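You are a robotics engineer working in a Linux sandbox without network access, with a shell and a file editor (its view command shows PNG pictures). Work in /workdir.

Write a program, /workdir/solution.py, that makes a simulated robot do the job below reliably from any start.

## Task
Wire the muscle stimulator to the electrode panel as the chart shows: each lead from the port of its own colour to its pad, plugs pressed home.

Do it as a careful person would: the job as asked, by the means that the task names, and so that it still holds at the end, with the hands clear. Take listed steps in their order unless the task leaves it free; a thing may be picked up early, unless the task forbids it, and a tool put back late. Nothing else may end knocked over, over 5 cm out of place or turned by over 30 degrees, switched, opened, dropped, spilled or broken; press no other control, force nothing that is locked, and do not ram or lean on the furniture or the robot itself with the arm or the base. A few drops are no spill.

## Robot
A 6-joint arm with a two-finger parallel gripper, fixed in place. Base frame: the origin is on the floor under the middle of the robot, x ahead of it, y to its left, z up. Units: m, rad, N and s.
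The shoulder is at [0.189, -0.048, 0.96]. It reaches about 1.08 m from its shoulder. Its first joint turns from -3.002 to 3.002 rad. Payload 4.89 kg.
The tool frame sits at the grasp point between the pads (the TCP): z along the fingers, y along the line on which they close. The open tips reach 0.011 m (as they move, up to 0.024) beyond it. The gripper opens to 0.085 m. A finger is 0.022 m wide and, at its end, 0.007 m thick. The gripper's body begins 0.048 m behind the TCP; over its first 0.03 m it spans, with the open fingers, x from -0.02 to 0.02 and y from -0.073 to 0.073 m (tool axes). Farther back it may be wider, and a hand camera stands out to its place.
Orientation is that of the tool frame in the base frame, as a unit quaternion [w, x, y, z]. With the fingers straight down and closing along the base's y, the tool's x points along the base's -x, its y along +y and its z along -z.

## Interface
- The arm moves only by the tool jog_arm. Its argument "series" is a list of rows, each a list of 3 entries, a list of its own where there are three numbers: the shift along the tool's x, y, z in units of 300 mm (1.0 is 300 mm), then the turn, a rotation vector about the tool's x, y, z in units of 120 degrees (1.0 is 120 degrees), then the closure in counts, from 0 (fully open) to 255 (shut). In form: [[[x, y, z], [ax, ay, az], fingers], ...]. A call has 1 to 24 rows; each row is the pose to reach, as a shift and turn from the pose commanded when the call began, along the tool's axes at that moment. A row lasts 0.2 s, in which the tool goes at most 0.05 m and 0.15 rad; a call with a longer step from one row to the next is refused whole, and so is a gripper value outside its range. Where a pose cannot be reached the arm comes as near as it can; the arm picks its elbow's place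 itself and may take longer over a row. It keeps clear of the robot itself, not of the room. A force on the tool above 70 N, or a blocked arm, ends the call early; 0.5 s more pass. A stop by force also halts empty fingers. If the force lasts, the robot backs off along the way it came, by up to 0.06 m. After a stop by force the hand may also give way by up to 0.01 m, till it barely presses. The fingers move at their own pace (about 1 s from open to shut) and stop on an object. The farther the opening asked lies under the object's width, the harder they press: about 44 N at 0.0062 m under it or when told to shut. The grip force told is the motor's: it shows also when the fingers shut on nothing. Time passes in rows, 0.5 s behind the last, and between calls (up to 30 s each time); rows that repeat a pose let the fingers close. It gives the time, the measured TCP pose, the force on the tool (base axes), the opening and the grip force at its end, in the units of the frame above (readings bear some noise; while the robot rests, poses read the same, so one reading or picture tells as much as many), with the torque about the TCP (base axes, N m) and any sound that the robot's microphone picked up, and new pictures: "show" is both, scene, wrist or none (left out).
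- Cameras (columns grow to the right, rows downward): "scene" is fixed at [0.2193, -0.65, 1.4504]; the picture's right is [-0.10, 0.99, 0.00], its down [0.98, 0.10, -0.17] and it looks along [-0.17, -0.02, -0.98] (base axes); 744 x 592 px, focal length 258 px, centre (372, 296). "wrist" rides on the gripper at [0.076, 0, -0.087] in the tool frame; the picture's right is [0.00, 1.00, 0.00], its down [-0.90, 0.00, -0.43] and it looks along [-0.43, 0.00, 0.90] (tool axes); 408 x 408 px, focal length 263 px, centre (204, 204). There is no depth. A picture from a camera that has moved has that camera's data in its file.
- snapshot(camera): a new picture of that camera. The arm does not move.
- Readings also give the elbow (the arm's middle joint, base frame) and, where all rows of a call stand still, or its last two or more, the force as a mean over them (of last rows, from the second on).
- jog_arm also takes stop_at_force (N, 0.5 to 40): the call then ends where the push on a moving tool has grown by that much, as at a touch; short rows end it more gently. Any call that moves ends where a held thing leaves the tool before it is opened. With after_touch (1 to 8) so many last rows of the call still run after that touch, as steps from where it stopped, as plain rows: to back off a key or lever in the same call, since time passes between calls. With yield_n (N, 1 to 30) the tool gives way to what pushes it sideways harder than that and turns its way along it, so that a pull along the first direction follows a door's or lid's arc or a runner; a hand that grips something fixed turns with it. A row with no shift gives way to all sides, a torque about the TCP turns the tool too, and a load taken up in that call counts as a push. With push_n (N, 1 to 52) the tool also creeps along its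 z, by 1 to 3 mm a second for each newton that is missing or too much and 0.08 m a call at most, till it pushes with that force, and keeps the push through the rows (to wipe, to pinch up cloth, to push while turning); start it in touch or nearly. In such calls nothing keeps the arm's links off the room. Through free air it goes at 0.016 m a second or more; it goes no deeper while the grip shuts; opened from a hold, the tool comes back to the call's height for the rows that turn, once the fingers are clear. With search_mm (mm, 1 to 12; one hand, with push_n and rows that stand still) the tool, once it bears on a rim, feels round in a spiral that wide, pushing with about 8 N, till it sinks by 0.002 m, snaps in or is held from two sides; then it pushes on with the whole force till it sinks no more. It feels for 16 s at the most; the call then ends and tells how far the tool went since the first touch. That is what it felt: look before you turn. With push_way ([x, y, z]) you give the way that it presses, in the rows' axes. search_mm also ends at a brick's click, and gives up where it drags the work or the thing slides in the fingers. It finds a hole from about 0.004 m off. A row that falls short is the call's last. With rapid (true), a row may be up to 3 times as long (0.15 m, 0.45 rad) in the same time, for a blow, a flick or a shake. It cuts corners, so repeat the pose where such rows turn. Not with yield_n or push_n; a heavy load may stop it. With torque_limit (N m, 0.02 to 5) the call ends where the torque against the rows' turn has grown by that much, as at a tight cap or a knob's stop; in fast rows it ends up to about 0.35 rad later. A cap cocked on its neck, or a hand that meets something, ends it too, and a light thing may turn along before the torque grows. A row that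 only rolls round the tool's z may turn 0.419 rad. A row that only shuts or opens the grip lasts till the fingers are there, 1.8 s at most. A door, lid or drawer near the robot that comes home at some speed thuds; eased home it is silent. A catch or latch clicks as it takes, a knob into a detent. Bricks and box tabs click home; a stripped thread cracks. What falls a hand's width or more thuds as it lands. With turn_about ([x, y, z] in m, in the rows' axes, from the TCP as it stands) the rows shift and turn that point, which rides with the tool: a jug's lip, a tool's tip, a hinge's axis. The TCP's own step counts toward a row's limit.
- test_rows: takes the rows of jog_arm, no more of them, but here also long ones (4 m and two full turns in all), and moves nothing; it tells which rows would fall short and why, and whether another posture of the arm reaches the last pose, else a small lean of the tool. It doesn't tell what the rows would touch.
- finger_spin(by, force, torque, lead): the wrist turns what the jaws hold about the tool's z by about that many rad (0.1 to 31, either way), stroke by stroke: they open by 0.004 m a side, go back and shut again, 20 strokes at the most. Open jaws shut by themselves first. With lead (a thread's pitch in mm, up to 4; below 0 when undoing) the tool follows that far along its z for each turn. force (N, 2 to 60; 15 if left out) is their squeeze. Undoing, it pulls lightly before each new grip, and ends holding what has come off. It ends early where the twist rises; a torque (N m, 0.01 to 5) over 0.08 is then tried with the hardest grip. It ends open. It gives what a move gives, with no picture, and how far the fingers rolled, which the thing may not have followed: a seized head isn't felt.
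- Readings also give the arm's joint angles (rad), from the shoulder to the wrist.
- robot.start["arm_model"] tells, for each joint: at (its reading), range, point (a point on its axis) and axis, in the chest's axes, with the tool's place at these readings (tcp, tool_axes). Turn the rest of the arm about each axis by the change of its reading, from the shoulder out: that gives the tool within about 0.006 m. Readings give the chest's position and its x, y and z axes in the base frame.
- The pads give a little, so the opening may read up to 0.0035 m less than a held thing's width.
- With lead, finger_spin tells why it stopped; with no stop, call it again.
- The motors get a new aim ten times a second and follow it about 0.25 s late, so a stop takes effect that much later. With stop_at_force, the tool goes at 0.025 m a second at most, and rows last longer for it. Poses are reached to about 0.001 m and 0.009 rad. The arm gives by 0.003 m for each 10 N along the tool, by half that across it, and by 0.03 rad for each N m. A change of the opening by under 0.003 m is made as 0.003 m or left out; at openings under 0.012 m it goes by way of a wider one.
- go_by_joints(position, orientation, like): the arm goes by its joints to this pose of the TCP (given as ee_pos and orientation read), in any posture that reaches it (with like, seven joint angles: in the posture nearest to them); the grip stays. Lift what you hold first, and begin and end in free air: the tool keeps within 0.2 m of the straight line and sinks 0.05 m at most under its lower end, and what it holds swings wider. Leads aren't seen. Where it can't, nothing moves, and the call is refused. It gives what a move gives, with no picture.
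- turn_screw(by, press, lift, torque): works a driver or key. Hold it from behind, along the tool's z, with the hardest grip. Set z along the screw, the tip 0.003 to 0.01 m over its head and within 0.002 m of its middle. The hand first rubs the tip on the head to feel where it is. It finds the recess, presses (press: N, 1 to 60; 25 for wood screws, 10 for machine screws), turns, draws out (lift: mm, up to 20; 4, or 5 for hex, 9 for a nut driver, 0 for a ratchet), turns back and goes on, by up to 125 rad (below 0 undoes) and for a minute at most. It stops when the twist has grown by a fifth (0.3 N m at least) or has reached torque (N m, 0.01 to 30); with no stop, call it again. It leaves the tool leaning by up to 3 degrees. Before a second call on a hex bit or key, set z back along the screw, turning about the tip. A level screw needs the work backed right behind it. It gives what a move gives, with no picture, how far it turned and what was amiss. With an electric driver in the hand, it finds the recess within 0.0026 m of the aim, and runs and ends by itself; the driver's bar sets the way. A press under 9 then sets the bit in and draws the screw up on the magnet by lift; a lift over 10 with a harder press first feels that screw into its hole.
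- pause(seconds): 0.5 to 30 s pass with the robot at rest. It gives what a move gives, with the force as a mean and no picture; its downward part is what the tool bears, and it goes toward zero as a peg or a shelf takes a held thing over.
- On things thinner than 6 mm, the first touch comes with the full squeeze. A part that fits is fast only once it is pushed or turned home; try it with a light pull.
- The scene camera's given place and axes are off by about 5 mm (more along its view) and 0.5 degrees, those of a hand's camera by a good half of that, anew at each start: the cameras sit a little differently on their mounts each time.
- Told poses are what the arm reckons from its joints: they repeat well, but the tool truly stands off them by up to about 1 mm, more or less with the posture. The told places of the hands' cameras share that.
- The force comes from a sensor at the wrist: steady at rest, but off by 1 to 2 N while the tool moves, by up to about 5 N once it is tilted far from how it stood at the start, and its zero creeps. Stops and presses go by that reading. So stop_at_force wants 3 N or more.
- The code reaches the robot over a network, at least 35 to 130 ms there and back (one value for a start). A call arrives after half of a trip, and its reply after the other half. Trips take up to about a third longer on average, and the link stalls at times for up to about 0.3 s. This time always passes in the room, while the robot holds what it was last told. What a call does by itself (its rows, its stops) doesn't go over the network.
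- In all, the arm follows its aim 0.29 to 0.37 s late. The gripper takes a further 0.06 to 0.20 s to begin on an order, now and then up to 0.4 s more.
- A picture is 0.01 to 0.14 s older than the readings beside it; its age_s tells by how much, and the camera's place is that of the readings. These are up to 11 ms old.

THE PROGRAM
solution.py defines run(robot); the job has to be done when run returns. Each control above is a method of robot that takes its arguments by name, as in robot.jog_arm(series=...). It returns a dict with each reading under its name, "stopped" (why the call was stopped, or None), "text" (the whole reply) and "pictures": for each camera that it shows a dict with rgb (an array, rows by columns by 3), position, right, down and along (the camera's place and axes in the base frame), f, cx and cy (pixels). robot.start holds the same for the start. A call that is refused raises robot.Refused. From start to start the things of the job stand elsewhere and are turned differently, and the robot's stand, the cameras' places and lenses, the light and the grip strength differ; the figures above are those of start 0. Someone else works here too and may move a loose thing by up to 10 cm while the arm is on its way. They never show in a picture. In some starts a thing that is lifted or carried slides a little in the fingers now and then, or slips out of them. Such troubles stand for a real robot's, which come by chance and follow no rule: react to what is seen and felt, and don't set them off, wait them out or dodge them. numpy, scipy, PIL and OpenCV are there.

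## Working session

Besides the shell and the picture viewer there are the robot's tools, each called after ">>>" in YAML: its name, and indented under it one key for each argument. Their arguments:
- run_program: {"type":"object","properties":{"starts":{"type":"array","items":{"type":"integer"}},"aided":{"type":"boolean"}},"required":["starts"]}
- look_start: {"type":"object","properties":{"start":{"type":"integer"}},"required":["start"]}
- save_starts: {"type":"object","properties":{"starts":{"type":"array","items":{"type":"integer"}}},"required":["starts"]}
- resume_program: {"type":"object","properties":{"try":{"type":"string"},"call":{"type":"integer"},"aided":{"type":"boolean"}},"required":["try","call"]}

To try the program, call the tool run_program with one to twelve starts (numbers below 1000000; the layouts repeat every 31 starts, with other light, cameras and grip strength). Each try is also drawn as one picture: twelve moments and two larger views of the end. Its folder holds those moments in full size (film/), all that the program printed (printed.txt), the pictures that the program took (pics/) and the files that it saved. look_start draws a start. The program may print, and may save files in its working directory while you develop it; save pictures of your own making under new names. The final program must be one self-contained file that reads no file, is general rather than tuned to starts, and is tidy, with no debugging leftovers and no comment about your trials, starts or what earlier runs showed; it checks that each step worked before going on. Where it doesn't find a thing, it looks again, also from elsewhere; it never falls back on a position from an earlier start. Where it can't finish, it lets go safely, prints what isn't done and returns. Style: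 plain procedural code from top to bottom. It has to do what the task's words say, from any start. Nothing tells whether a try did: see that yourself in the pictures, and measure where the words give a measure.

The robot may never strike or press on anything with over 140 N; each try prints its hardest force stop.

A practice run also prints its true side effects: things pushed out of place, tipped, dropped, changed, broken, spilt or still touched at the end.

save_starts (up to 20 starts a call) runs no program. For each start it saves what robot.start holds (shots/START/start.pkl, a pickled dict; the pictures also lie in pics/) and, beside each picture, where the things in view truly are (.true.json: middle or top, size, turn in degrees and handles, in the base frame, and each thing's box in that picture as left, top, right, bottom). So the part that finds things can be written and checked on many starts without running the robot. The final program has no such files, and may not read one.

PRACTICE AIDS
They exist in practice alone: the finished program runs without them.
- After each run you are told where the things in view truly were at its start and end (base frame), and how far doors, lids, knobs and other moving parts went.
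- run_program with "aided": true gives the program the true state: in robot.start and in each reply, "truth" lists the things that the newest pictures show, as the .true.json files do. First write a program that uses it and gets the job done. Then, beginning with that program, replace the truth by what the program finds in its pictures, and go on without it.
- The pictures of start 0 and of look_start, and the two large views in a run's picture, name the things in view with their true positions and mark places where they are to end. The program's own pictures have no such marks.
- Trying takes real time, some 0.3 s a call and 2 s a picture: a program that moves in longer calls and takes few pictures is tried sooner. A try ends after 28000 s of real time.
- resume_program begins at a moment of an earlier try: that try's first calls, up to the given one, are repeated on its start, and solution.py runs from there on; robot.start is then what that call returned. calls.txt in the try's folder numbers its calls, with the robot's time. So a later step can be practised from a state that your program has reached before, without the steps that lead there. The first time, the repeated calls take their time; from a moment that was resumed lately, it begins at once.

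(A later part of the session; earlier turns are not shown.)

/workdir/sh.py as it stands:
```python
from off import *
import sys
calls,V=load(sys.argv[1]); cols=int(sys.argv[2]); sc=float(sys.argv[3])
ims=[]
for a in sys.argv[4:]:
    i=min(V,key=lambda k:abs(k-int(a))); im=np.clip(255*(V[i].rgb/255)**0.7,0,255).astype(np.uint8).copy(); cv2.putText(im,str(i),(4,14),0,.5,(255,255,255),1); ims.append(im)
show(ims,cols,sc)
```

>>> run_program:
  starts: [13,14,15,17,18,19,20,21]
  aided: true

```text
start 13: the program ran to its end; ended at 648 s after 389 calls; force stops 0; side effects: none; picture: runs/025_start13/film.png
truly, at the start (base frame, m): blue lead middle [0.567, -0.263, 0.743]; blue plug middle [0.799, -0.262, 0.747], turned -158.0 degrees; blue plug middle [0.336, -0.265, 0.747], turned 159.0 degrees; yellow lead middle [0.63, -0.365, 0.743]; yellow plug middle [0.862, -0.358, 0.747], turned 162.0 degrees; yellow plug middle [0.398, -0.371, 0.747], turned 180.0 degrees; green lead middle [0.517, -0.346, 0.743]; green plug middle [0.749, -0.344, 0.747], turned -150.0 degrees; green plug middle [0.285, -0.349, 0.747], turned 168.0 degrees; orange lead middle [0.484, -0.398, 0.743]; orange plug middle [0.715, -0.391, 0.747], turned 162.0 degrees; orange plug middle [0.252, -0.405, 0.747], turned 180.0 degrees; red lead middle [0.59, -0.416, 0.743]; red plug middle [0.821, -0.397, 0.747], turned 177.0 degrees; red plug middle [0.36, -0.435, 0.747], turned 168.0 degrees; back electrode panel middle [0.41, -0.554, 0.756], turned -177.0 degrees
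truly, at the end (base frame, m): blue lead middle [0.478, -0.577, 0.859]; blue plug middle [0.651, -0.561, 0.799], turned -71.0 degrees; blue plug middle [0.322, -0.527, 0.786], turned 97.0 degrees; yellow lead middle [0.573, -0.596, 0.814]; yellow plug middle [0.693, -0.547, 0.799], turned -83.0 degrees; yellow plug middle [0.488, -0.581, 0.786], turned 97.0 degrees; green lead middle [0.623, -0.572, 0.852]; green plug middle [0.776, -0.519, 0.799], turned -83.0 degrees; green plug middle [0.485, -0.519, 0.786], turned 97.0 degrees; orange lead middle [0.461, -0.635, 0.855]; orange plug middle [0.609, -0.575, 0.799], turned -83.0 degrees; orange plug middle [0.325, -0.589, 0.786], turned 97.0 degrees; red lead middle [0.567, -0.582, 0.852]; red plug middle [0.734, -0.533, 0.799], turned -83.0 degrees; red plug middle [0.405, -0.554, 0.786], turned 97.0 degrees; back electrode panel middle [0.41, -0.554, 0.756], turned -177.0 degrees
truly, parts that move: green mailer left inner wall turns from 90 (shut) to 0 (open) degrees: 0 at the start, 0 to 0 on the way, 0 at the end

start 14: the program ran to its end; ended at 948 s after 577 calls; force stops 0; side effects: none; picture: runs/025_start14/film.png
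truly, at the start (base frame, m): blue lead middle [0.659, -0.395, 0.743]; blue plug middle [0.89, -0.414, 0.747], turned -163.0 degrees; blue plug middle [0.428, -0.375, 0.747], turned 154.0 degrees; yellow lead middle [0.576, -0.367, 0.743]; yellow plug middle [0.808, -0.37, 0.747], turned 159.0 degrees; yellow plug middle [0.345, -0.364, 0.747], turned 177.0 degrees; green lead middle [0.53, -0.446, 0.743]; green plug middle [0.762, -0.447, 0.747], turned -150.0 degrees; green plug middle [0.299, -0.445, 0.747], turned 167.0 degrees; orange lead middle [0.574, -0.495, 0.743]; orange plug middle [0.806, -0.496, 0.747], turned 160.0 degrees; orange plug middle [0.343, -0.495, 0.747], turned 178.0 degrees; red lead middle [0.55, -0.525, 0.743]; red plug middle [0.782, -0.525, 0.747], turned 175.0 degrees; red plug middle [0.318, -0.525, 0.747], turned 166.0 degrees; green mailer left inner wall middle [0.164, -0.491, 0.741], turned to 0.0 degrees (shut 90.0, open 0.0)
truly, at the end (base frame, m): blue lead middle [0.496, -0.602, 0.803]; blue plug middle [0.646, -0.605, 0.799], turned -85.0 degrees; yellow lead middle [0.578, -0.49, 0.786]; yellow plug middle [0.69, -0.602, 0.799], turned -86.0 degrees; yellow plug middle [0.527, -0.311, 0.695], turned 66.0 degrees; green lead middle [0.625, -0.589, 0.813]; green plug middle [0.778, -0.596, 0.799], turned -85.0 degrees; green plug middle [0.48, -0.599, 0.786], turned 95.0 degrees; orange lead middle [0.473, -0.655, 0.806]; orange plug middle [0.602, -0.608, 0.799], turned -85.0 degrees; red lead middle [0.565, -0.605, 0.815]; red plug middle [0.734, -0.599, 0.799], turned -85.0 degrees; red plug middle [0.402, -0.638, 0.786], turned 96.0 degrees; muscle stimulator middle [0.691, -0.61, 0.762], turned -176.0 degrees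; back electrode panel middle [0.407, -0.638, 0.756], turned -174.0 degrees
truly, parts that move: green mailer left inner wall turns from 90 (shut) to 0 (open) degrees: 0 at the start, 0 to 0 on the way, 0 at the end
not done: the lead from port 3 to pad A is not plugged in

start 15: the program ran to its end; ended at 668 s after 392 calls; force stops 0; side effects: none; picture: runs/025_start15/film.png
truly, at the start (base frame, m): blue lead middle [0.53, -0.33, 0.743]; blue plug middle [0.761, -0.338, 0.747], turned -160.0 degrees; blue plug middle [0.298, -0.322, 0.747], turned 157.0 degrees; yellow lead middle [0.611, -0.362, 0.743]; yellow plug middle [0.843, -0.354, 0.747], turned 162.0 degrees; yellow plug middle [0.38, -0.37, 0.747], turned 180.0 degrees; green lead middle [0.524, -0.396, 0.743]; green plug middle [0.755, -0.408, 0.747], turned -153.0 degrees; green plug middle [0.293, -0.384, 0.747], turned 164.0 degrees; orange lead middle [0.512, -0.438, 0.743]; orange plug middle [0.744, -0.442, 0.747], turned 159.0 degrees; orange plug middle [0.281, -0.433, 0.747], turned 177.0 degrees; red lead middle [0.45, -0.481, 0.743]; red plug middle [0.681, -0.485, 0.747], turned 171.0 degrees; red plug middle [0.218, -0.477, 0.747], turned 163.0 degrees; green mailer left inner wall middle [0.114, -0.441, 0.741], turned to 0.0 degrees (shut 90.0, open 0.0)
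truly, at the end (base frame, m): blue lead middle [0.428, -0.609, 0.862]; blue plug middle [0.594, -0.567, 0.799], turned -84.0 degrees; blue plug middle [0.272, -0.578, 0.786], turned 97.0 degrees; yellow lead middle [0.541, -0.656, 0.858]; yellow plug middle [0.638, -0.562, 0.799], turned -83.0 degrees; yellow plug middle [0.444, -0.613, 0.786], turned 97.0 degrees; green lead middle [0.56, -0.572, 0.841]; green plug middle [0.725, -0.553, 0.799], turned -84.0 degrees; green plug middle [0.434, -0.552, 0.786], turned 97.0 degrees; orange lead middle [0.421, -0.659, 0.864]; orange plug middle [0.55, -0.572, 0.8], turned -81.0 degrees; orange plug middle [0.282, -0.64, 0.787], turned 98.0 degrees; red lead middle [0.516, -0.614, 0.86]; red plug middle [0.682, -0.558, 0.799], turned -85.0 degrees; red plug middle [0.358, -0.596, 0.786], turned 86.0 degrees; back electrode panel middle [0.363, -0.595, 0.756], turned -171.0 degrees
truly, parts that move: green mailer left inner wall turns from 90 (shut) to 0 (open) degrees: 0 at the start, 0 to 0 on the way, 0 at the end; green mailer left back ear turns from 90 (shut) to 0 (open) degrees: 0 at the start, 0 to 0 on the way, 0 at the end

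start 17: the program ran to its end; ended at 710 s after 429 calls; force stops 0; side effects: none; picture: runs/025_start17/film.png
truly, at the start (base frame, m): blue lead middle [0.633, -0.366, 0.744]; blue plug middle [0.855, -0.422, 0.747], turned 111.0 degrees; blue plug middle [0.413, -0.337, 0.747], turned 130.0 degrees; yellow lead middle [0.616, -0.367, 0.744]; yellow plug middle [0.846, -0.379, 0.747], turned -91.0 degrees; yellow plug middle [0.386, -0.373, 0.747], turned 112.0 degrees; green lead middle [0.533, -0.392, 0.744]; green plug middle [0.765, -0.388, 0.747], turned -175.0 degrees; green plug middle [0.302, -0.391, 0.747], turned 177.0 degrees; orange lead middle [0.615, -0.377, 0.744]; orange plug middle [0.841, -0.331, 0.747], turned 122.0 degrees; orange plug middle [0.389, -0.428, 0.747], turned -81.0 degrees; red lead middle [0.521, -0.445, 0.743]; red plug middle [0.752, -0.457, 0.747], turned 171.0 degrees; red plug middle [0.289, -0.432, 0.747], turned -169.0 degrees
truly, at the end (base frame, m): blue lead middle [0.492, -0.579, 0.812]; blue plug middle [0.638, -0.604, 0.799], turned -94.0 degrees; blue plug middle [0.321, -0.563, 0.787], turned 91.0 degrees; yellow lead middle [0.538, -0.592, 0.818]; yellow plug middle [0.682, -0.609, 0.799], turned -94.0 degrees; yellow plug middle [0.487, -0.617, 0.786], turned 99.0 degrees; green lead middle [0.609, -0.633, 0.804]; green plug middle [0.769, -0.618, 0.799], turned -93.0 degrees; green plug middle [0.484, -0.556, 0.786], turned -1.0 degrees; orange lead middle [0.465, -0.601, 0.807]; orange plug middle [0.594, -0.6, 0.799], turned -105.0 degrees; orange plug middle [0.323, -0.625, 0.786], turned 88.0 degrees; red lead middle [0.555, -0.643, 0.852]; red plug middle [0.726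, -0.614, 0.799], turned -92.0 degrees; red plug middle [0.403, -0.59, 0.786], turned 87.0 degrees; back electrode panel middle [0.408, -0.59, 0.756], turned -177.0 degrees

start 18: the program ran to its end; ended at 957 s after 571 calls; force stops 0; side effects: none; picture: runs/025_start18/film.png
truly, at the start (base frame, m): blue lead middle [0.626, -0.325, 0.744]; blue plug middle [0.397, -0.294, 0.747], turned -163.0 degrees; yellow lead middle [0.621, -0.424, 0.743]; yellow plug middle [0.851, -0.402, 0.747], turned 105.0 degrees; yellow plug middle [0.39, -0.447, 0.747], turned 38.0 degrees; green lead middle [0.54, -0.335, 0.743]; green plug middle [0.77, -0.336, 0.747], turned -180.0 degrees; green plug middle [0.31, -0.317, 0.747], turned 164.0 degrees; orange lead middle [0.612, -0.316, 0.744]; orange plug middle [0.385, -0.341, 0.747], turned -155.0 degrees; red lead middle [0.543, -0.419, 0.743]; red plug middle [0.312, -0.429, 0.747], turned 138.0 degrees
truly, at the end (base frame, m): blue lead middle [0.499, -0.511, 0.805]; blue plug middle [0.644, -0.512, 0.8], turned -90.0 degrees; blue plug middle [0.338, -0.522, 0.786], turned 91.0 degrees; yellow lead middle [0.58, -0.539, 0.818]; yellow plug middle [0.688, -0.512, 0.799], turned -88.0 degrees; yellow plug middle [0.501, -0.588, 0.786], turned 93.0 degrees; green lead middle [0.627, -0.518, 0.832]; green plug middle [0.776, -0.512, 0.799], turned -88.0 degrees; green plug middle [0.502, -0.526, 0.786], turned 104.0 degrees; orange lead middle [0.466, -0.52, 0.801]; orange plug middle [0.6, -0.512, 0.799], turned -89.0 degrees; orange plug middle [0.337, -0.584, 0.786], turned 93.0 degrees; red lead middle [0.576, -0.582, 0.843]; red plug middle [0.731, -0.512, 0.799], turned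 -87.0 degrees; red plug middle [0.42, -0.555, 0.786], turned 92.0 degrees; back electrode panel middle [0.425, -0.555, 0.756], turned 179.0 degrees
truly, parts that move: green mailer left inner wall turns from 90 (shut) to 0 (open) degrees: 0 at the start, 0 to 0 on the way, 0 at the end; green mailer left wall top turns from 90 (shut) to 0 (open) degrees: 0 at the start, 0 to 0 on the way, 0 at the end; green mailer left outer wall turns from 90 (shut) to 0 (open) degrees: -0 at the start, -0 to -0 on the way, -0 at the end; green mailer left lid wing turns from 90 (shut) to 0 (open) degrees: 0 at the start, 0 to 0 on the way, 0 at the end; green mailer left back ear turns from 90 (shut) to 0 (open) degrees: 0 at the start, 0 to 0 on the way, 0 at the end

start 19: the program ran to its end; ended at 929 s after 574 calls; force stops 0; side effects: none; picture: runs/025_start19/film.png
truly, at the start (base frame, m): blue lead middle [0.526, -0.271, 0.743]; blue plug middle [0.758, -0.28, 0.747], turned -160.0 degrees; blue plug middle [0.295, -0.261, 0.747], turned 156.0 degrees; yellow lead middle [0.455, -0.321, 0.743]; yellow plug middle [0.686, -0.324, 0.747], turned 159.0 degrees; yellow plug middle [0.223, -0.318, 0.747], turned 177.0 degrees; green lead middle [0.596, -0.35, 0.743]; green plug middle [0.827, -0.365, 0.747], turned -154.0 degrees; green plug middle [0.365, -0.334, 0.747], turned 164.0 degrees; orange lead middle [0.476, -0.384, 0.743]; orange plug middle [0.707, -0.391, 0.747], turned 158.0 degrees; orange plug middle [0.244, -0.376, 0.747], turned 176.0 degrees; red lead middle [0.449, -0.416, 0.743]; red plug middle [0.68, -0.421, 0.747], turned 171.0 degrees; red plug middle [0.217, -0.411, 0.747], turned 163.0 degrees
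truly, at the end (base frame, m): blue lead middle [0.425, -0.591, 0.844]; blue plug middle [0.597, -0.566, 0.799], turned -85.0 degrees; blue plug middle [0.272, -0.539, 0.786], turned 93.0 degrees; yellow lead middle [0.506, -0.494, 0.789]; yellow plug middle [0.64, -0.559, 0.799], turned -84.0 degrees; yellow plug middle [0.392, -0.317, 0.747], turned 39.0 degrees; green lead middle [0.571, -0.529, 0.799]; green plug middle [0.727, -0.545, 0.799], turned -85.0 degrees; green plug middle [0.434, -0.512, 0.786], turned 131.0 degrees; orange lead middle [0.431, -0.572, 0.805]; orange plug middle [0.553, -0.573, 0.799], turned -96.0 degrees; orange plug middle [0.282, -0.6, 0.786], turned 96.0 degrees; red lead middle [0.516, -0.559, 0.815]; red plug middle [0.683, -0.552, 0.799], turned -85.0 degrees; red plug middle [0.358, -0.556, 0.786], turned 83.0 degrees; back electrode panel middle [0.363, -0.555, 0.756], turned -170.0 degrees
not done: the lead from port 3 to pad A is not plugged in

start 20: the program ran to its end; ended at 799 s after 475 calls; force stops 0; side effects: none; picture: runs/025_start20/film.png
truly, at the start (base frame, m): blue lead middle [0.644, -0.262, 0.743]; blue plug middle [0.875, -0.262, 0.747], turned -158.0 degrees; blue plug middle [0.412, -0.262, 0.747], turned 159.0 degrees; yellow lead middle [0.532, -0.348, 0.743]; yellow plug middle [0.763, -0.333, 0.747], turned 164.0 degrees; yellow plug middle [0.301, -0.363, 0.747], turned -178.0 degrees; green lead middle [0.531, -0.428, 0.743]; green plug middle [0.763, -0.439, 0.747], turned -149.0 degrees; green plug middle [0.3, -0.418, 0.747], turned 159.0 degrees; orange lead middle [0.628, -0.388, 0.743]; orange plug middle [0.86, -0.387, 0.747], turned 161.0 degrees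; orange plug middle [0.396, -0.388, 0.747], turned 177.0 degrees; red lead middle [0.615, -0.416, 0.743]; red plug middle [0.847, -0.416, 0.747], turned 109.0 degrees; red plug middle [0.384, -0.407, 0.747], turned 105.0 degrees; back electrode panel middle [0.468, -0.519, 0.756], turned 177.0 degrees
truly, at the end (base frame, m): blue lead middle [0.528, -0.538, 0.859]; blue plug middle [0.695, -0.51, 0.799], turned -89.0 degrees; blue plug middle [0.382, -0.484, 0.786], turned 91.0 degrees; yellow lead middle [0.634, -0.599, 0.856]; yellow plug middle [0.543, -0.554, 0.786], turned 90.0 degrees; green lead middle [0.678, -0.552, 0.854]; green plug middle [0.826, -0.501, 0.799], turned -89.0 degrees; green plug middle [0.546, -0.492, 0.786], turned 91.0 degrees; orange lead middle [0.516, -0.559, 0.813]; orange plug middle [0.651, -0.513, 0.799], turned -90.0 degrees; orange plug middle [0.379, -0.546, 0.786], turned 92.0 degrees; red lead middle [0.617, -0.553, 0.856]; red plug middle [0.782, -0.504, 0.799], turned -90.0 degrees; red plug middle [0.463, -0.519, 0.786], turned 79.0 degrees; back electrode panel middle [0.468, -0.519, 0.756], turned 177.0 degrees; green mailer left inner wall middle [0.214, -0.391, 0.741], turned to 0.0 degrees (shut 90.0, open 0.0)
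truly, parts that move: green mailer left inner wall turns from 90 (shut) to 0 (open) degrees: 0 at the start, 0 to 0 on the way, 0 at the end

start 21: the program ran to its end; ended at 660 s after 408 calls; force stops 0; side effects: none; picture: runs/025_start21/film.png
truly, at the start (base frame, m): blue lead middle [0.28, -0.575, 0.743]; blue plug middle [0.28, -0.344, 0.747], turned -68.0 degrees; yellow lead middle [0.314, -0.451, 0.743]; yellow plug middle [0.322, -0.22, 0.747], turned -112.0 degrees; green lead middle [0.355, -0.502, 0.743]; green plug middle [0.354, -0.27, 0.747], turned -60.0 degrees; orange lead middle [0.426, -0.481, 0.743]; orange plug middle [0.457, -0.254, 0.747], turned -145.0 degrees; red lead middle [0.43, -0.499, 0.744]; red plug middle [0.424, -0.268, 0.747], turned -6.0 degrees; curved keeper rail middle [0.455, -0.09, 0.765], turned 0.0 degrees; black thumb nut middle [0.415, -0.143, 0.747], turned 90.0 degrees; black thumb nut middle [0.495, -0.143, 0.747], turned 90.0 degrees; teal roller middle [0.335, -0.01, 0.768], turned -90.0 degrees; black roller middle [0.335, 0.046, 0.768], turned -90.0 degrees; muscle stimulator middle [0.555, -0.36, 0.762], turned -92.0 degrees
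truly, at the end (base frame, m): blue lead middle [0.568, -0.561, 0.815]; blue plug middle [0.485, -0.717, 0.786], turned 176.0 degrees; yellow lead middle [0.62, -0.465, 0.808]; yellow plug middle [0.547, -0.36, 0.799], turned -4.0 degrees; yellow plug middle [0.556, -0.556, 0.786], turned 177.0 degrees; green lead middle [0.542, -0.435, 0.84]; green plug middle [0.55, -0.272, 0.799], turned -4.0 degrees; green plug middle [0.494, -0.553, 0.786], turned 176.0 degrees; orange lead middle [0.553, -0.592, 0.847]; orange plug middle [0.544, -0.448, 0.799], turned -4.0 degrees; orange plug middle [0.547, -0.72, 0.786], turned -150.0 degrees; red lead middle [0.579, -0.487, 0.846]; red plug middle [0.549, -0.316, 0.799], turned -4.0 degrees; red plug middle [0.521, -0.636, 0.786], turned 164.0 degrees; back electrode panel middle [0.521, -0.631, 0.756], turned -93.0 degrees; green mailer left inner wall middle [0.391, -0.886, 0.741], turned to 0.0 degrees (shut 90.0, open 0.0)
truly, parts that move: green mailer left inner wall turns from 90 (shut) to 0 (open) degrees: 0 at the start, 0 to 0 on the way, 0 at the end; green mailer left lid wing turns from 90 (shut) to 0 (open) degrees: 0 at the start, 0 to 0 on the way, 0 at the end; green mailer left back ear turns from 90 (shut) to 0 (open) degrees: 0 at the start, 0 to 0 on the way, 0 at the end; green mailer left outer wall turns from 90 (shut) to 0 (open) degrees: -0 at the start, -0 to -0 on the way, -0 at the end; green mailer left wall top turns from 90 (shut) to 0 (open) degrees: 0 at the start, 0 to 0 on the way, 0 at the end
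```

```bash
cd /workdir; python3 res.py 025 | cut -c1-700
```

```text
025_start13 [389] real time 937 cpu 44 | grip ['27.6'] | run-ups ['0.01'] | extra probes 0 | home -0.2..0.3
025_start14 [577] real time 1405 cpu 81 | grip ['37.6'] | run-ups ['0.035'] | extra probes 0 | home 0.0..3.2
     37:shift 92:shift 92:pinch  179:shift 202:LOOK AGAIN 258:GONE 259:FAILED 270:GONE 271:FAILED 276:pinch  330:FAILED 343:GONE 344:FAILED 357:GONE 358:FAILED 363:shift 366:GONE 372:shift 425:LOOK AGAIN 509:LOOK AGAIN 553:COMB 563:COMB 577:NO CHOICE [577] PRINT not done: the lead from port 3 to pad A is not plugged in 577:FILLED 9
025_start15 [392] real time 988 cpu 48 | grip ['26.0'] | run-ups [] | extra probes 0 | home -0.1..0.3
     [390] check (0, 3) 0.012 0.28 False [390] check (0, 4) 0.002 0.31 False
025_start17 [429] real time 1210 cpu 54 | grip ['28.6'] | run-ups ['0.05'] | extra probes 1 | home -0.1..0.3
     215:shift 215:pinch  215:DRAG 232:shift 232:pinch  232:DRAG 306:sideways [427] check (0, 4) 0.007 0.29 False [429] check (1, 3) -0.0005 0.35 False
025_start18 [571] real time 1446 cpu 79 | grip ['39.7'] | run-ups ['0.03', '0.015'] | extra probes 2 | home -0.9..0.9
     73:shift 273:shift 273:pinch  273:DRAG 293:shift 293:pinch  293:DRAG 312:pinch  312:DRAG 333:pinch  333:DRAG 402:FAILED 435:sideways 454:shift 477:shift [569] check (0, 4) 0.0105 0.32 False [571] check (1, 2) 0.001 0.3 False
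025_start19 [574] real time 1307 cpu 85 | grip ['22.7'] | run-ups ['0.015', '0.015'] | extra probes 0 | home -0.2..0.2
     39:shift 75:FAILED 102:FAILED 116:pinch  180:FLATTENED 182:FAILED 198:FLATTENED 200:FAILED 216:FLATTENED 218:FAILED 223:pinch  242:FLATTENED 244:FAILED 260:FLATTENED 262:FAILED 278:FLATTENED 280:FAILED 285:shift 296:FLATTENED 574:NO CHOICE [574] PRINT not done: the lead from port 3 to pad A is not plugged in 574:FILLED 9
025_start20 [475] real time 1151 cpu 61 | grip ['36.0'] | run-ups [] | extra probes 0 | home -0.1..0.3
     69:shift 69:pinch  69:DRAG 124:shift 181:shift 382:shift 382:pinch 
025_start21 [408] real time 1013 cpu 46 | grip ['31.9'] | run-ups [] | extra probes 0 | home -0.1..0.3
     56:sideways 89:sideways 130:sideways 165:sideways 205:sideways 241:sideways 282:sideways 356:sideways 391:sideways [406] check (0, 4) 0.003 0.28 False
```

```bash
cd /workdir && awk -F'[][]' '$2>=28 && $2<=300' runs/025_start19/log.txt | grep -v -e '] box' -e '] lead' -e '] option' -e '] touch' -e '] collar' -e '] loaded' -e 'plug ([0134]' | cut -c1-140; python3 sh.py 025_start19 4 1.1 33 45 75 102 110 167 174 177
```

```text
[28] mount [-0.0027  0.0025  0.0032 -0.0035 -0.0002  0.0014] 0.7401111899244543 0.08093007894757318
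[30] PRINT chart: port 1 to pad D, port 2 to pad C, port 3 to pad A, port 4 to pad E, port 5 to pad B
[39] plug (2, ([ 0.6856, -0.3246,  0.7475]), (-0.02), (0.0), (-0.03), (0.11))
[39] plug (2, ([ 0.2237, -0.3174,  0.7474]), (3.12), (-0.0), (-0.1), (0.1))
[39] CHOICE 4 (0, 4) (0.61, (0.03), 0.1, 0.0052, (8.6))
[39] shift namespace(lean=0.01, along=0.014, gap=(0.021), skew=0.0, lift=0.0022, price=(2.7))
[42] refit [ 0.7069 -0.3908  0.7475] -0.035 -0.0 -0.02 0.11 2
[45] refit [ 0.7072 -0.3909  0.7475] -0.035 -0.0 0.0 0.13 3
[48] gap 0.0135 22.7 [0.4, -0.2, 0.0]
[48] seat [-0.0129 -0.      0.019 ] 1.555
[49] place [ 0.0299  0.0028 -0.0006  0.      0.    ]
[62] plug (2, ([ 0.6856, -0.3244,  0.7476]), (-0.01), (-0.0), (-0.0), (0.11))
[62] plug (2, ([ 0.2235, -0.3173,  0.7472]), (3.12), (0.0), (-0.11), (0.1))
[62] CHOICE 4 (0, 4) (0.785, (0.027), 0.0, 0.0022, (0.0))
[65] refit [ 0.7371 -0.3885  0.7471] -0.036 0.0 -0.03 0.08 2
[68] refit [ 0.7371 -0.3884  0.7472] -0.039 0.0 -0.03 0.09 3
[71] gap 0.0135 22.2 [0.5, 0.7, 0.8]
[71] seat [-0.0043 -0.      0.0243] 0.791
[72] approach -6.5 turn 0.0 run-up 0.0 2
[75] hover [ 0.0002 -0.001   0.    ] slide 0.0 0.29 [-0.0043  0.      0.0243]
[75] FAILED
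[89] plug (2, ([ 0.6858, -0.3245,  0.7476]), (-0.02), (0.0), (-0.01), (0.11))
[89] plug (2, ([ 0.2238, -0.3175,  0.7481]), (3.12), (0.0), (-0.09), (0.1))
[89] CHOICE 4 (0, 4) (0.785, (0.027), 0.0, 0.0022, (0.0))
[92] refit [ 0.7361 -0.39    0.7472] 0.145 -0.0 0.03 0.08 2
[95] refit [ 0.7362 -0.39    0.7471] 0.14 -0.0 0.03 0.09 3
[98] gap 0.014 22.4 [1.1, 0.4, 1.0]
[98] seat [-0.0038  0.      0.0248] 0.782
[99] approach -6.5 turn 0.0 run-up 0.0 2
[102] hover [ 0.0003 -0.0006  0.    ] slide 0.003 0.27 [-0.0022  0.      0.0264]
[102] FAILED
[116] plug (2, ([ 0.6856, -0.3245,  0.7476]), (-0.02), (-0.0), (-0.01), (0.11))
[116] plug (2, ([ 0.2237, -0.3175,  0.7478]), (3.12), (0.0), (-0.1), (0.1))
[116] CHOICE 4 (0, 4) (0.785, (0.027), 0.0, 0.0022, (0.0))
[116] pinch 2.0 [ 0.6459 -0.3847  0.7651 -0.3283  0.    ]
[123] pinched [ 0.      0.0003  0.0004  0.001  -0.0016] 0.0029
[124] place [ 0.0299  0.0028 -0.0002  0.      0.    ]
[137] plug (2, ([ 0.6855, -0.3245,  0.7475]), (-0.01), (-0.0), (-0.01), (0.12))
[137] plug (2, ([ 0.2241, -0.3174,  0.749 ]), (3.1), (-0.0), (-0.18), (0.1))
[137] CHOICE 2 (0, 2) (0.785, (0.027), 0.0, 0.0022, (0.0))
[140] refit [ 0.6866 -0.3241  0.7474] -0.013 0.0 -0.01 0.09 2
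[143] refit [ 0.6865 -0.3241  0.7473] -0.014 0.0 -0.01 0.09 3
[146] gap 0.0135 22.9 [0.8, 0.8, 1.4]
[146] seat [-0.003   0.      0.0242] 0.785
[147] approach -6.5 turn 0.0 run-up 0.0 2
[150] hover [ 0.0002 -0.0004  0.    ] slide 0.0005 0.14 [-0.003   0.      0.0242]
[153] probe 0 0 0.0055 [-2.3, 1.1, 11.1]
[154] pushed 0.0002 True [-3.5, 1.7, 22.9] 0.0135
[162] home 0.0001 [-3.1, 2.6, 7.4] 0.0075
[169] plug (2, ([ 0.3554, -0.3108,  0.7514]), (2.4), (-0.24), (0.31), (0.12))
[169] CHOICE 2 (1, 0) (0.785, (0.024), -0.1, 0.0052, (6.2))
[172] refit [ 0.3552 -0.311   0.7499] 2.39 -0.11 0.29 0.11 2
[175] refit [ 0.3551 -0.3109  0.7482] 2.386 -0.01 0.23 0.11 3
[178] gap 0.0169 22.3 [-0.9, 0.4, 0.5]
[180] FLATTENED 0.0161 -0.0045
[182] FAILED
[187] plug (2, ([ 0.3563, -0.3116,  0.7496]), (2.28), (-0.02), (-0.27), (0.09))
[187] CHOICE 2 (1, 0) (0.7, (0.03), -0.1, 0.0022, (2.4))
[190] refit [ 0.356  -0.3114  0.7476] 2.285 0.0 -0.24 0.08 2
[193] refit [ 0.3562 -0.3112  0.7475] 2.282 0.0 -0.24 0.08 3
[196] gap 0.0164 23.4 [-1.0, 0.0, -0.2]
[198] FLATTENED 0.0161 -0.0009
[200] FAILED
[205] plug (2, ([ 0.3559, -0.3111,  0.7484]), (2.22), (-0.02), (-0.25), (0.09))
[205] CHOICE 2 (1, 0) (0.785, (0.03), -0.1, 0.0022, (1.5))
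[208] refit [ 0.3557 -0.3112  0.7471] 2.225 -0.0 -0.25 0.08 2
[211] refit [ 0.3558 -0.3109  0.7472] 2.224 0.0 -0.27 0.09 3
[214] gap 0.0164 23.2 [-1.9, 0.3, 0.6]
[216] FLATTENED 0.0164 -0.001
[218] FAILED
[223] plug (2, ([ 0.355 , -0.3118,  0.7492]), (2.21), (0.0), (-0.26), (0.1))
[223] CHOICE 2 (1, 0) (0.7, (0.03), -0.1, 0.0022, (2.3))
[223] pinch 4.6 [ 0.4485 -0.4394  0.7651  2.2639  0.    ]
[231] plug (2, ([ 0.3549, -0.3121,  0.7486]), (2.21), (-0.01), (-0.27), (0.1))
[231] CHOICE 2 (1, 0) (0.61, (0.027), 0.0, 0.0022, (1.4))
[234] refit [ 0.355  -0.3118  0.7472] 2.211 0.0 -0.3 0.09 2
[237] refit [ 0.3552 -0.3117  0.7471] 2.207 0.0 -0.29 0.09 3
[240] gap 0.0169 23.1 [-1.2, 0.0, 0.4]
[242] FLATTENED 0.0169 -0.0008
[244] FAILED
[249] plug (2, ([ 0.3552, -0.3121,  0.75  ]), (2.22), (-0.02), (-0.29), (0.1))
[249] CHOICE 2 (1, 0) (0.785, (0.027), 0.0, 0.0022, (0.4))
[252] refit [ 0.355  -0.3116  0.7478] 2.227 0.0 -0.27 0.1 2
[255] refit [ 0.3552 -0.3116  0.7473] 2.223 0.0 -0.29 0.1 3
[258] gap 0.0169 22.5 [-1.9, -0.2, 0.8]
[260] FLATTENED 0.0169 -0.0009
[262] FAILED
[267] plug (2, ([ 0.3545, -0.3107,  0.7488]), (2.23), (-0.01), (-0.28), (0.1))
[267] CHOICE 2 (1, 0) (0.61, (0.027), 0.0, 0.0022, (1.4))
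[270] refit [ 0.3546 -0.3107  0.7473] 2.238 0.0 -0.27 0.1 2
[273] refit [ 0.3548 -0.3105  0.7471] 2.236 -0.0 -0.3 0.1 3
[276] gap 0.0169 23.0 [-1.3, -0.1, 0.6]
[278] FLATTENED 0.0169 -0.0007
[280] FAILED
[285] plug (2, ([ 0.3557, -0.311 ,  0.7486]), (2.22), (-0.02), (-0.28), (0.1))
[285] CHOICE 2 (1, 0) (0.785, (0.03), -0.1, 0.0022, (1.5))
[285] shift namespace(lean=0.01, along=0, gap=(0.027), skew=0.0, lift=0.0022, price=(0.0))
[288] refit [ 0.356  -0.3109  0.7495] 2.222 -0.09 -0.36 0.1 2
[291] refit [ 0.3561 -0.3109  0.7491] 2.221 -0.06 -0.39 0.12 3
[294] gap 0.0169 23.1 [-0.2, 0.2, 0.7]
[296] FLATTENED 0.0169 -0.0007
```

View /workdir/v/a.png

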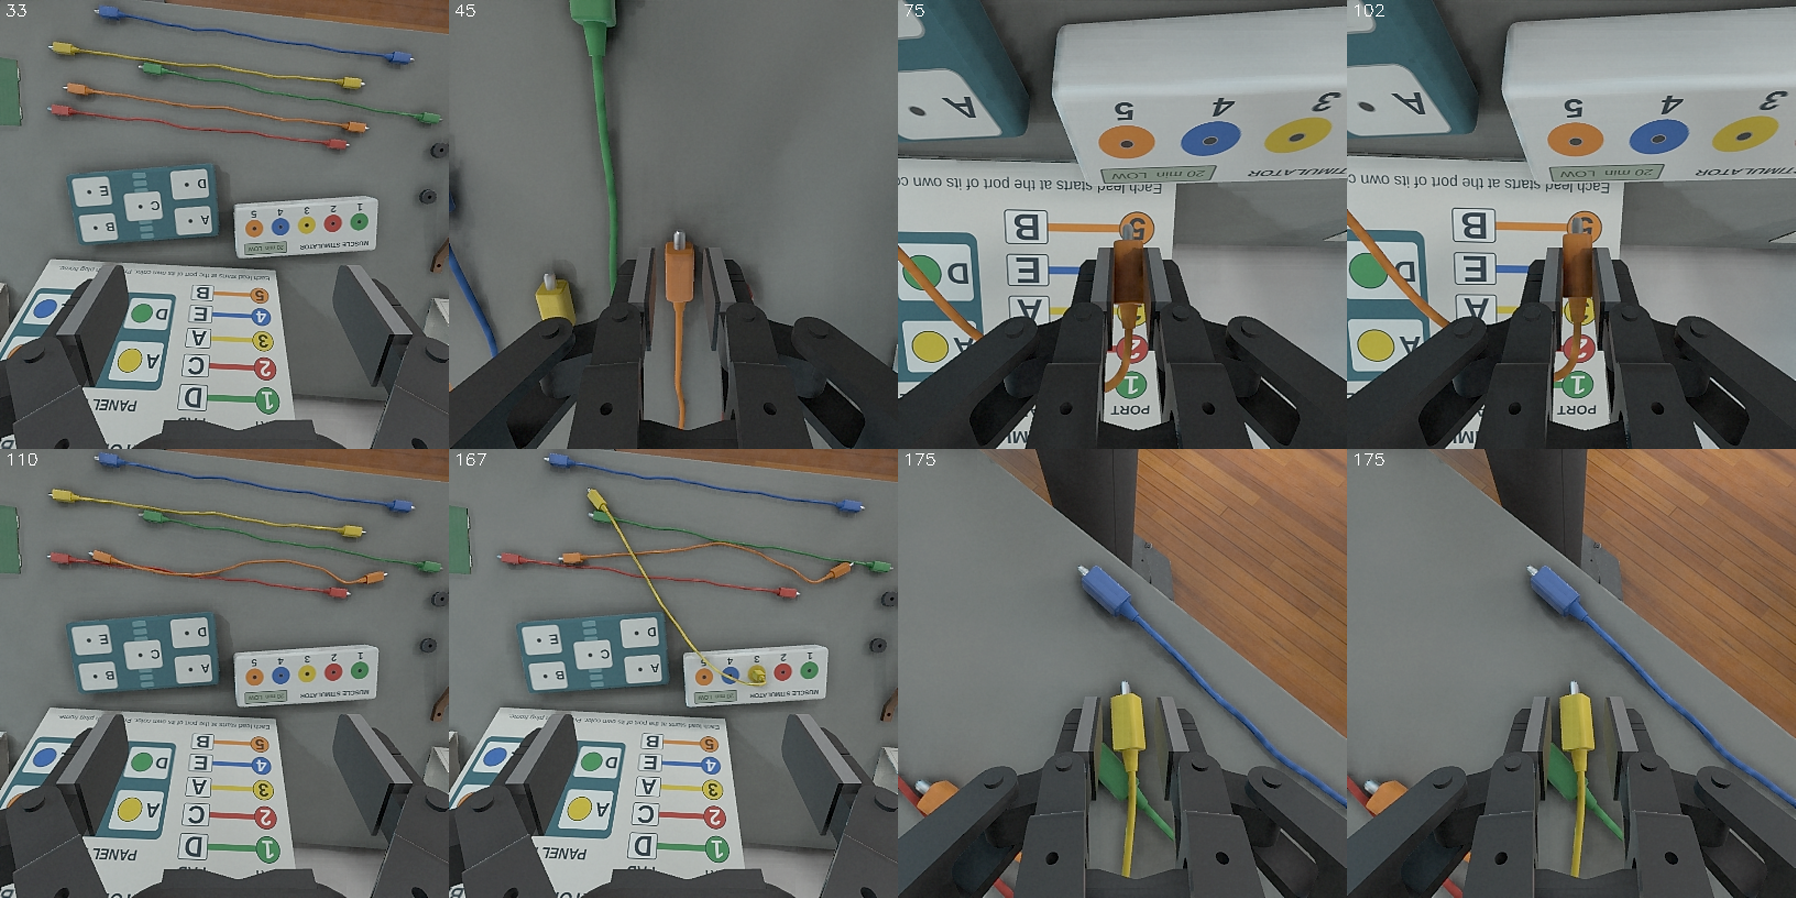

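```bash
cd /workdir && awk -F'[][]' '$2>=30 && $2<=380' runs/025_start14/log.txt | grep -v -e '] box' -e '] lead' -e '] option' -e '] touch' -e '] collar' -e '] loaded' -e 'plug ([0134]' -e '] seat' -e '] refit' -e '] probe' -e '] pushed' | cut -c1-140;  awk -F'[][]' '$2>=530' runs/025_start14/log.txt | grep -v -e '] box' -e '] plug' | cut -c1-140; python3 sh.py 025_start14 4 1.1 33 88 110 175 195 245 258 270
```

```text
[37] plug (2, ([ 0.8084, -0.3697,  0.7467]), (0.01), (0.0), (0.08), (0.11))
[37] plug (2, ([ 0.3465, -0.364 ,  0.747 ]), (3.13), (0.0), (-0.14), (0.14))
[37] CHOICE 4 (0, 4) (0.61, (0.032), 0.18, 0.0052, (10.0))
[37] shift namespace(lean=0.01, along=0.014, gap=(0.021000000000000005), skew=3.141592653589793, lift=0.0022, price=(2.700000000000002))
[46] gap 0.0136 37.6 [0.6, 0.1, 0.6]
[47] place [ 0.0262  0.0426 -0.0002  0.      0.    ]
[60] plug (2, ([ 0.8081, -0.37  ,  0.7469]), (0.0), (0.0), (0.1), (0.11))
[60] plug (2, ([ 0.3465, -0.3638,  0.747 ]), (-3.15), (-0.0), (-0.15), (0.14))
[60] CHOICE 4 (0, 4) (0.785, (0.027), 0.0, 0.0022, (0.0))
[69] gap 0.0136 38.3 [-0.7, -1.0, -0.5]
[70] approach -6.5 turn 0.0 run-up 0.0 2
[73] hover [-0.0003 -0.0006  0.    ] slide 0.0 0.15 [-0.0046  0.      0.0244]
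[85] home 0.0004 [-0.8, 2.1, 7.6] 0.0077
[92] plug (2, ([ 0.3473, -0.3635,  0.7469]), (3.14), (0.0), (-0.13), (0.11))
[92] plug (2, ([ 0.808 , -0.3698,  0.7477]), (0.0), (0.01), (0.24), (0.11))
[92] CHOICE 4 (1, 1) None
[92] shift None
[92] pinch 3.2 [ 0.3958 -0.5079  0.7647  3.1878  0.    ]
[99] pinched [ 0.0001  0.0001  0.0029  0.0058 -0.002 ] 0.0027
[100] place [ 0.028   0.0227 -0.0006  0.      0.    ]
[109] plug (2, ([ 0.3461, -0.3639,  0.747 ]), (3.14), (0.0), (-0.2), (0.12))
[109] plug (2, ([ 0.8076, -0.3701,  0.7476]), (0.01), (0.01), (0.21), (0.12))
[109] CHOICE 4 (1, 1) (0.785, (0.027), 0.0, 0.0022, (0.0))
[118] gap 0.0136 38.5 [0.8, 0.4, 1.0]
[119] approach 0.3 turn 0.0 run-up 0.0 2
[122] hover [-0.0002 -0.0005  0.    ] slide 0.0015 0.15 [-0.0032  0.      0.0241]
[134] home 0.0 [0.1, 2.6, 7.0] 0.0077
[145] plug (2, ([ 0.808 , -0.37  ,  0.7476]), (-0.0), (0.01), (0.11), (0.11))
[145] plug (2, ([ 0.3465, -0.3639,  0.747 ]), (-3.15), (-0.0), (-0.16), (0.13))
[145] CHOICE 2 (0, 2) (0.785, (0.027), 0.0, 0.0022, (0.0))
[156] gap 0.0136 38.2 [0.2, -1.0, 0.1]
[157] approach -6.5 turn 0.0 run-up 0.0 2
[160] hover [-0.0003 -0.0001  0.    ] slide -0.0005 0.15 [-0.0035  0.      0.0248]
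[172] home 0.0003 [-1.3, 2.7, 6.5] 0.0077
[179] plug (2, ([ 0.4292, -0.3478,  0.7478]), (2.32), (-0.01), (0.01), (0.11))
[179] CHOICE 2 (1, 0) None
[179] shift namespace(lean=0.01, along=0.014, gap=(0.027), skew=0.0, lift=0.0052, price=(3.6))
[188] gap 0.0139 38.0 [0.7, -0.5, 0.6]
[189] place [ 0.0616 -0.0144 -0.0011  0.      0.    ]
[202] LOOK AGAIN
[216] CHOICE 3 (0, 3) (0.785, (0.027), 0.0, 0.0022, (0.0))
[227] gap 0.0136 37.8 [-0.2, 0.0, -0.1]
[228] approach -4.3 turn 0.0 run-up 0.0 2
[231] hover [-0.0001 -0.0005  0.    ] slide -0.0005 0.17 [-0.003   0.      0.0254]
[243] home 0.0003 [-1.2, 3.0, 7.0] 0.0077
[250] plug (2, ([ 0.5168, -0.3185,  0.7476]), (2.07), (0.01), (0.12), (0.14))
[250] CHOICE 2 (1, 0) (0.785, (0.027), 0.0, 0.0022, (0.0))
[258] PLUG HAS GONE
[259] FAILED
[264] plug (2, ([ 0.4965, -0.3222,  0.7472]), (2.77), (0.0), (-0.0), (0.05))
[264] CHOICE 2 (1, 0) (0.785, (0.027), 0.0, 0.0022, (0.0))
[270] PLUG HAS GONE
[271] FAILED
[276] plug (2, ([ 0.4974, -0.3236,  0.7471]), (2.84), (0.0), (-0.03), (0.06))
[276] CHOICE 2 (1, 0) (0.785, (0.027), 0.0, 0.0022, (0.0))
[276] pinch 0.0 [ 0.5358 -0.3495  0.7647  2.0418  0.    ]
[284] plug (2, ([ 0.5175, -0.3188,  0.7474]), (2.05), (0.0), (0.06), (0.13))
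[284] CHOICE 3 (1, 4) (0.785, (0.027), 0.0, 0.0022, (0.0))
[295] gap 0.0136 37.3 [0.0, -0.9, 0.9]
[296] approach 0.2 turn 0.0 run-up 0.0 2
[298] hover [ 0.0001 -0.0007  0.    ] slide 0.0005 0.16 [-0.0046  0.      0.0246]
[310] home 0.0005 [-0.5, 1.7, 6.2] 0.0071
[317] plug (2, ([ 0.5299, -0.3183,  0.7467]), (1.71), (0.0), (0.21), (0.09))
[317] CHOICE 2 (1, 0) (0.785, (0.027), 0.0, 0.0022, (0.0))
[328] gap 0.0 31.0 [-0.3, -1.3, 0.9]
[330] FAILED
[335] plug (2, ([ 0.5296, -0.3156,  0.7467]), (1.7), (0.0), (-0.1), (0.09))
[335] CHOICE 2 (1, 0) (0.785, (0.027), 0.0, 0.0022, (0.0))
[343] PLUG HAS GONE
[344] FAILED
[349] plug (2, ([ 0.5298, -0.3169,  0.7467]), (1.71), (-0.0), (-0.08), (0.1))
[349] CHOICE 2 (1, 0) (0.785, (0.027), 0.0, 0.0022, (0.0))
[357] PLUG HAS GONE
[358] FAILED
[363] plug (2, ([ 0.5296, -0.3182,  0.7467]), (1.72), (0.0), (-0.09), (0.09))
[363] CHOICE 2 (1, 0) (0.785, (0.027), 0.0, 0.0022, (0.0))
[363] shift namespace(lean=0.01, along=0, gap=(0.027), skew=0.0, lift=0.0022, price=(0.0))
[366] PLUG HAS GONE
[372] plug (2, ([ 0.53  , -0.3185,  0.7467]), (1.71), (0.0), (0.24), (0.09))
[372] CHOICE 1 (0, 1) None
[372] shift namespace(lean=0.01, along=0, gap=(0.021), skew=0.0, lift=0.0022, price=(4.089166420003619))
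[531] refit [ 0.441  -0.4684  0.7472] 2.622 0.0 -0.01 0.12 3
[534] gap 0.0136 37.7 [0.4, -0.7, 0.8]
[534] seat [-0.0033 -0.      0.0248] 0.782
[535] approach 3.1 turn 0.0 run-up 0.035 2
[537] hover False slide 0.001 0.15 [-0.0033  0.      0.0248]
[539] swept [ 0.0002 -0.0002  0.0005 -0.0023  0.0007] [0.5, 1.2, -0.4] None
[541] probe 0 0 0.0057 [-1.0, 1.7, 13.3]
[542] pushed 0.0018 True [-4.8, 6.0, 23.3] 0.0136
[547] touch 0.0029 0.0095
[548] collar 0.0077 [0.7, 0.4, 0.7]
[549] loaded 0.0017 False [-2.5, 4.1, 30.0] 0.0077
[550] home 0.0032 [0.3, 1.0, 7.3] 0.0077
[553] COMB -1 0.0003 [0.6, 0.8, 1.6]
[557] touch 0.0021 0.0088
[558] collar 0.0071 [0.3, 1.5, -0.3]
[559] loaded 0.0018 False [-2.2, 0.1, 30.5] 0.0071
[560] home 0.0019 [-0.3, -2.3, 6.8] 0.0071
[563] COMB 1 0.0035 [0.2, 0.8, 0.4]
[567] touch 0.0003 0.01
[568] collar 0.0077 [0.7, 0.4, 0.4]
[569] loaded 0.0001 False [-1.7, 3.7, 30.8] 0.0077
[570] home 0.0003 [0.5, 0.9, 5.9] 0.0077
[577] NO CHOICE
[577] PRINT not done: the lead from port 3 to pad A is not plugged in
[577] FILLED 9
[577] real time 1405 cpu 81
```

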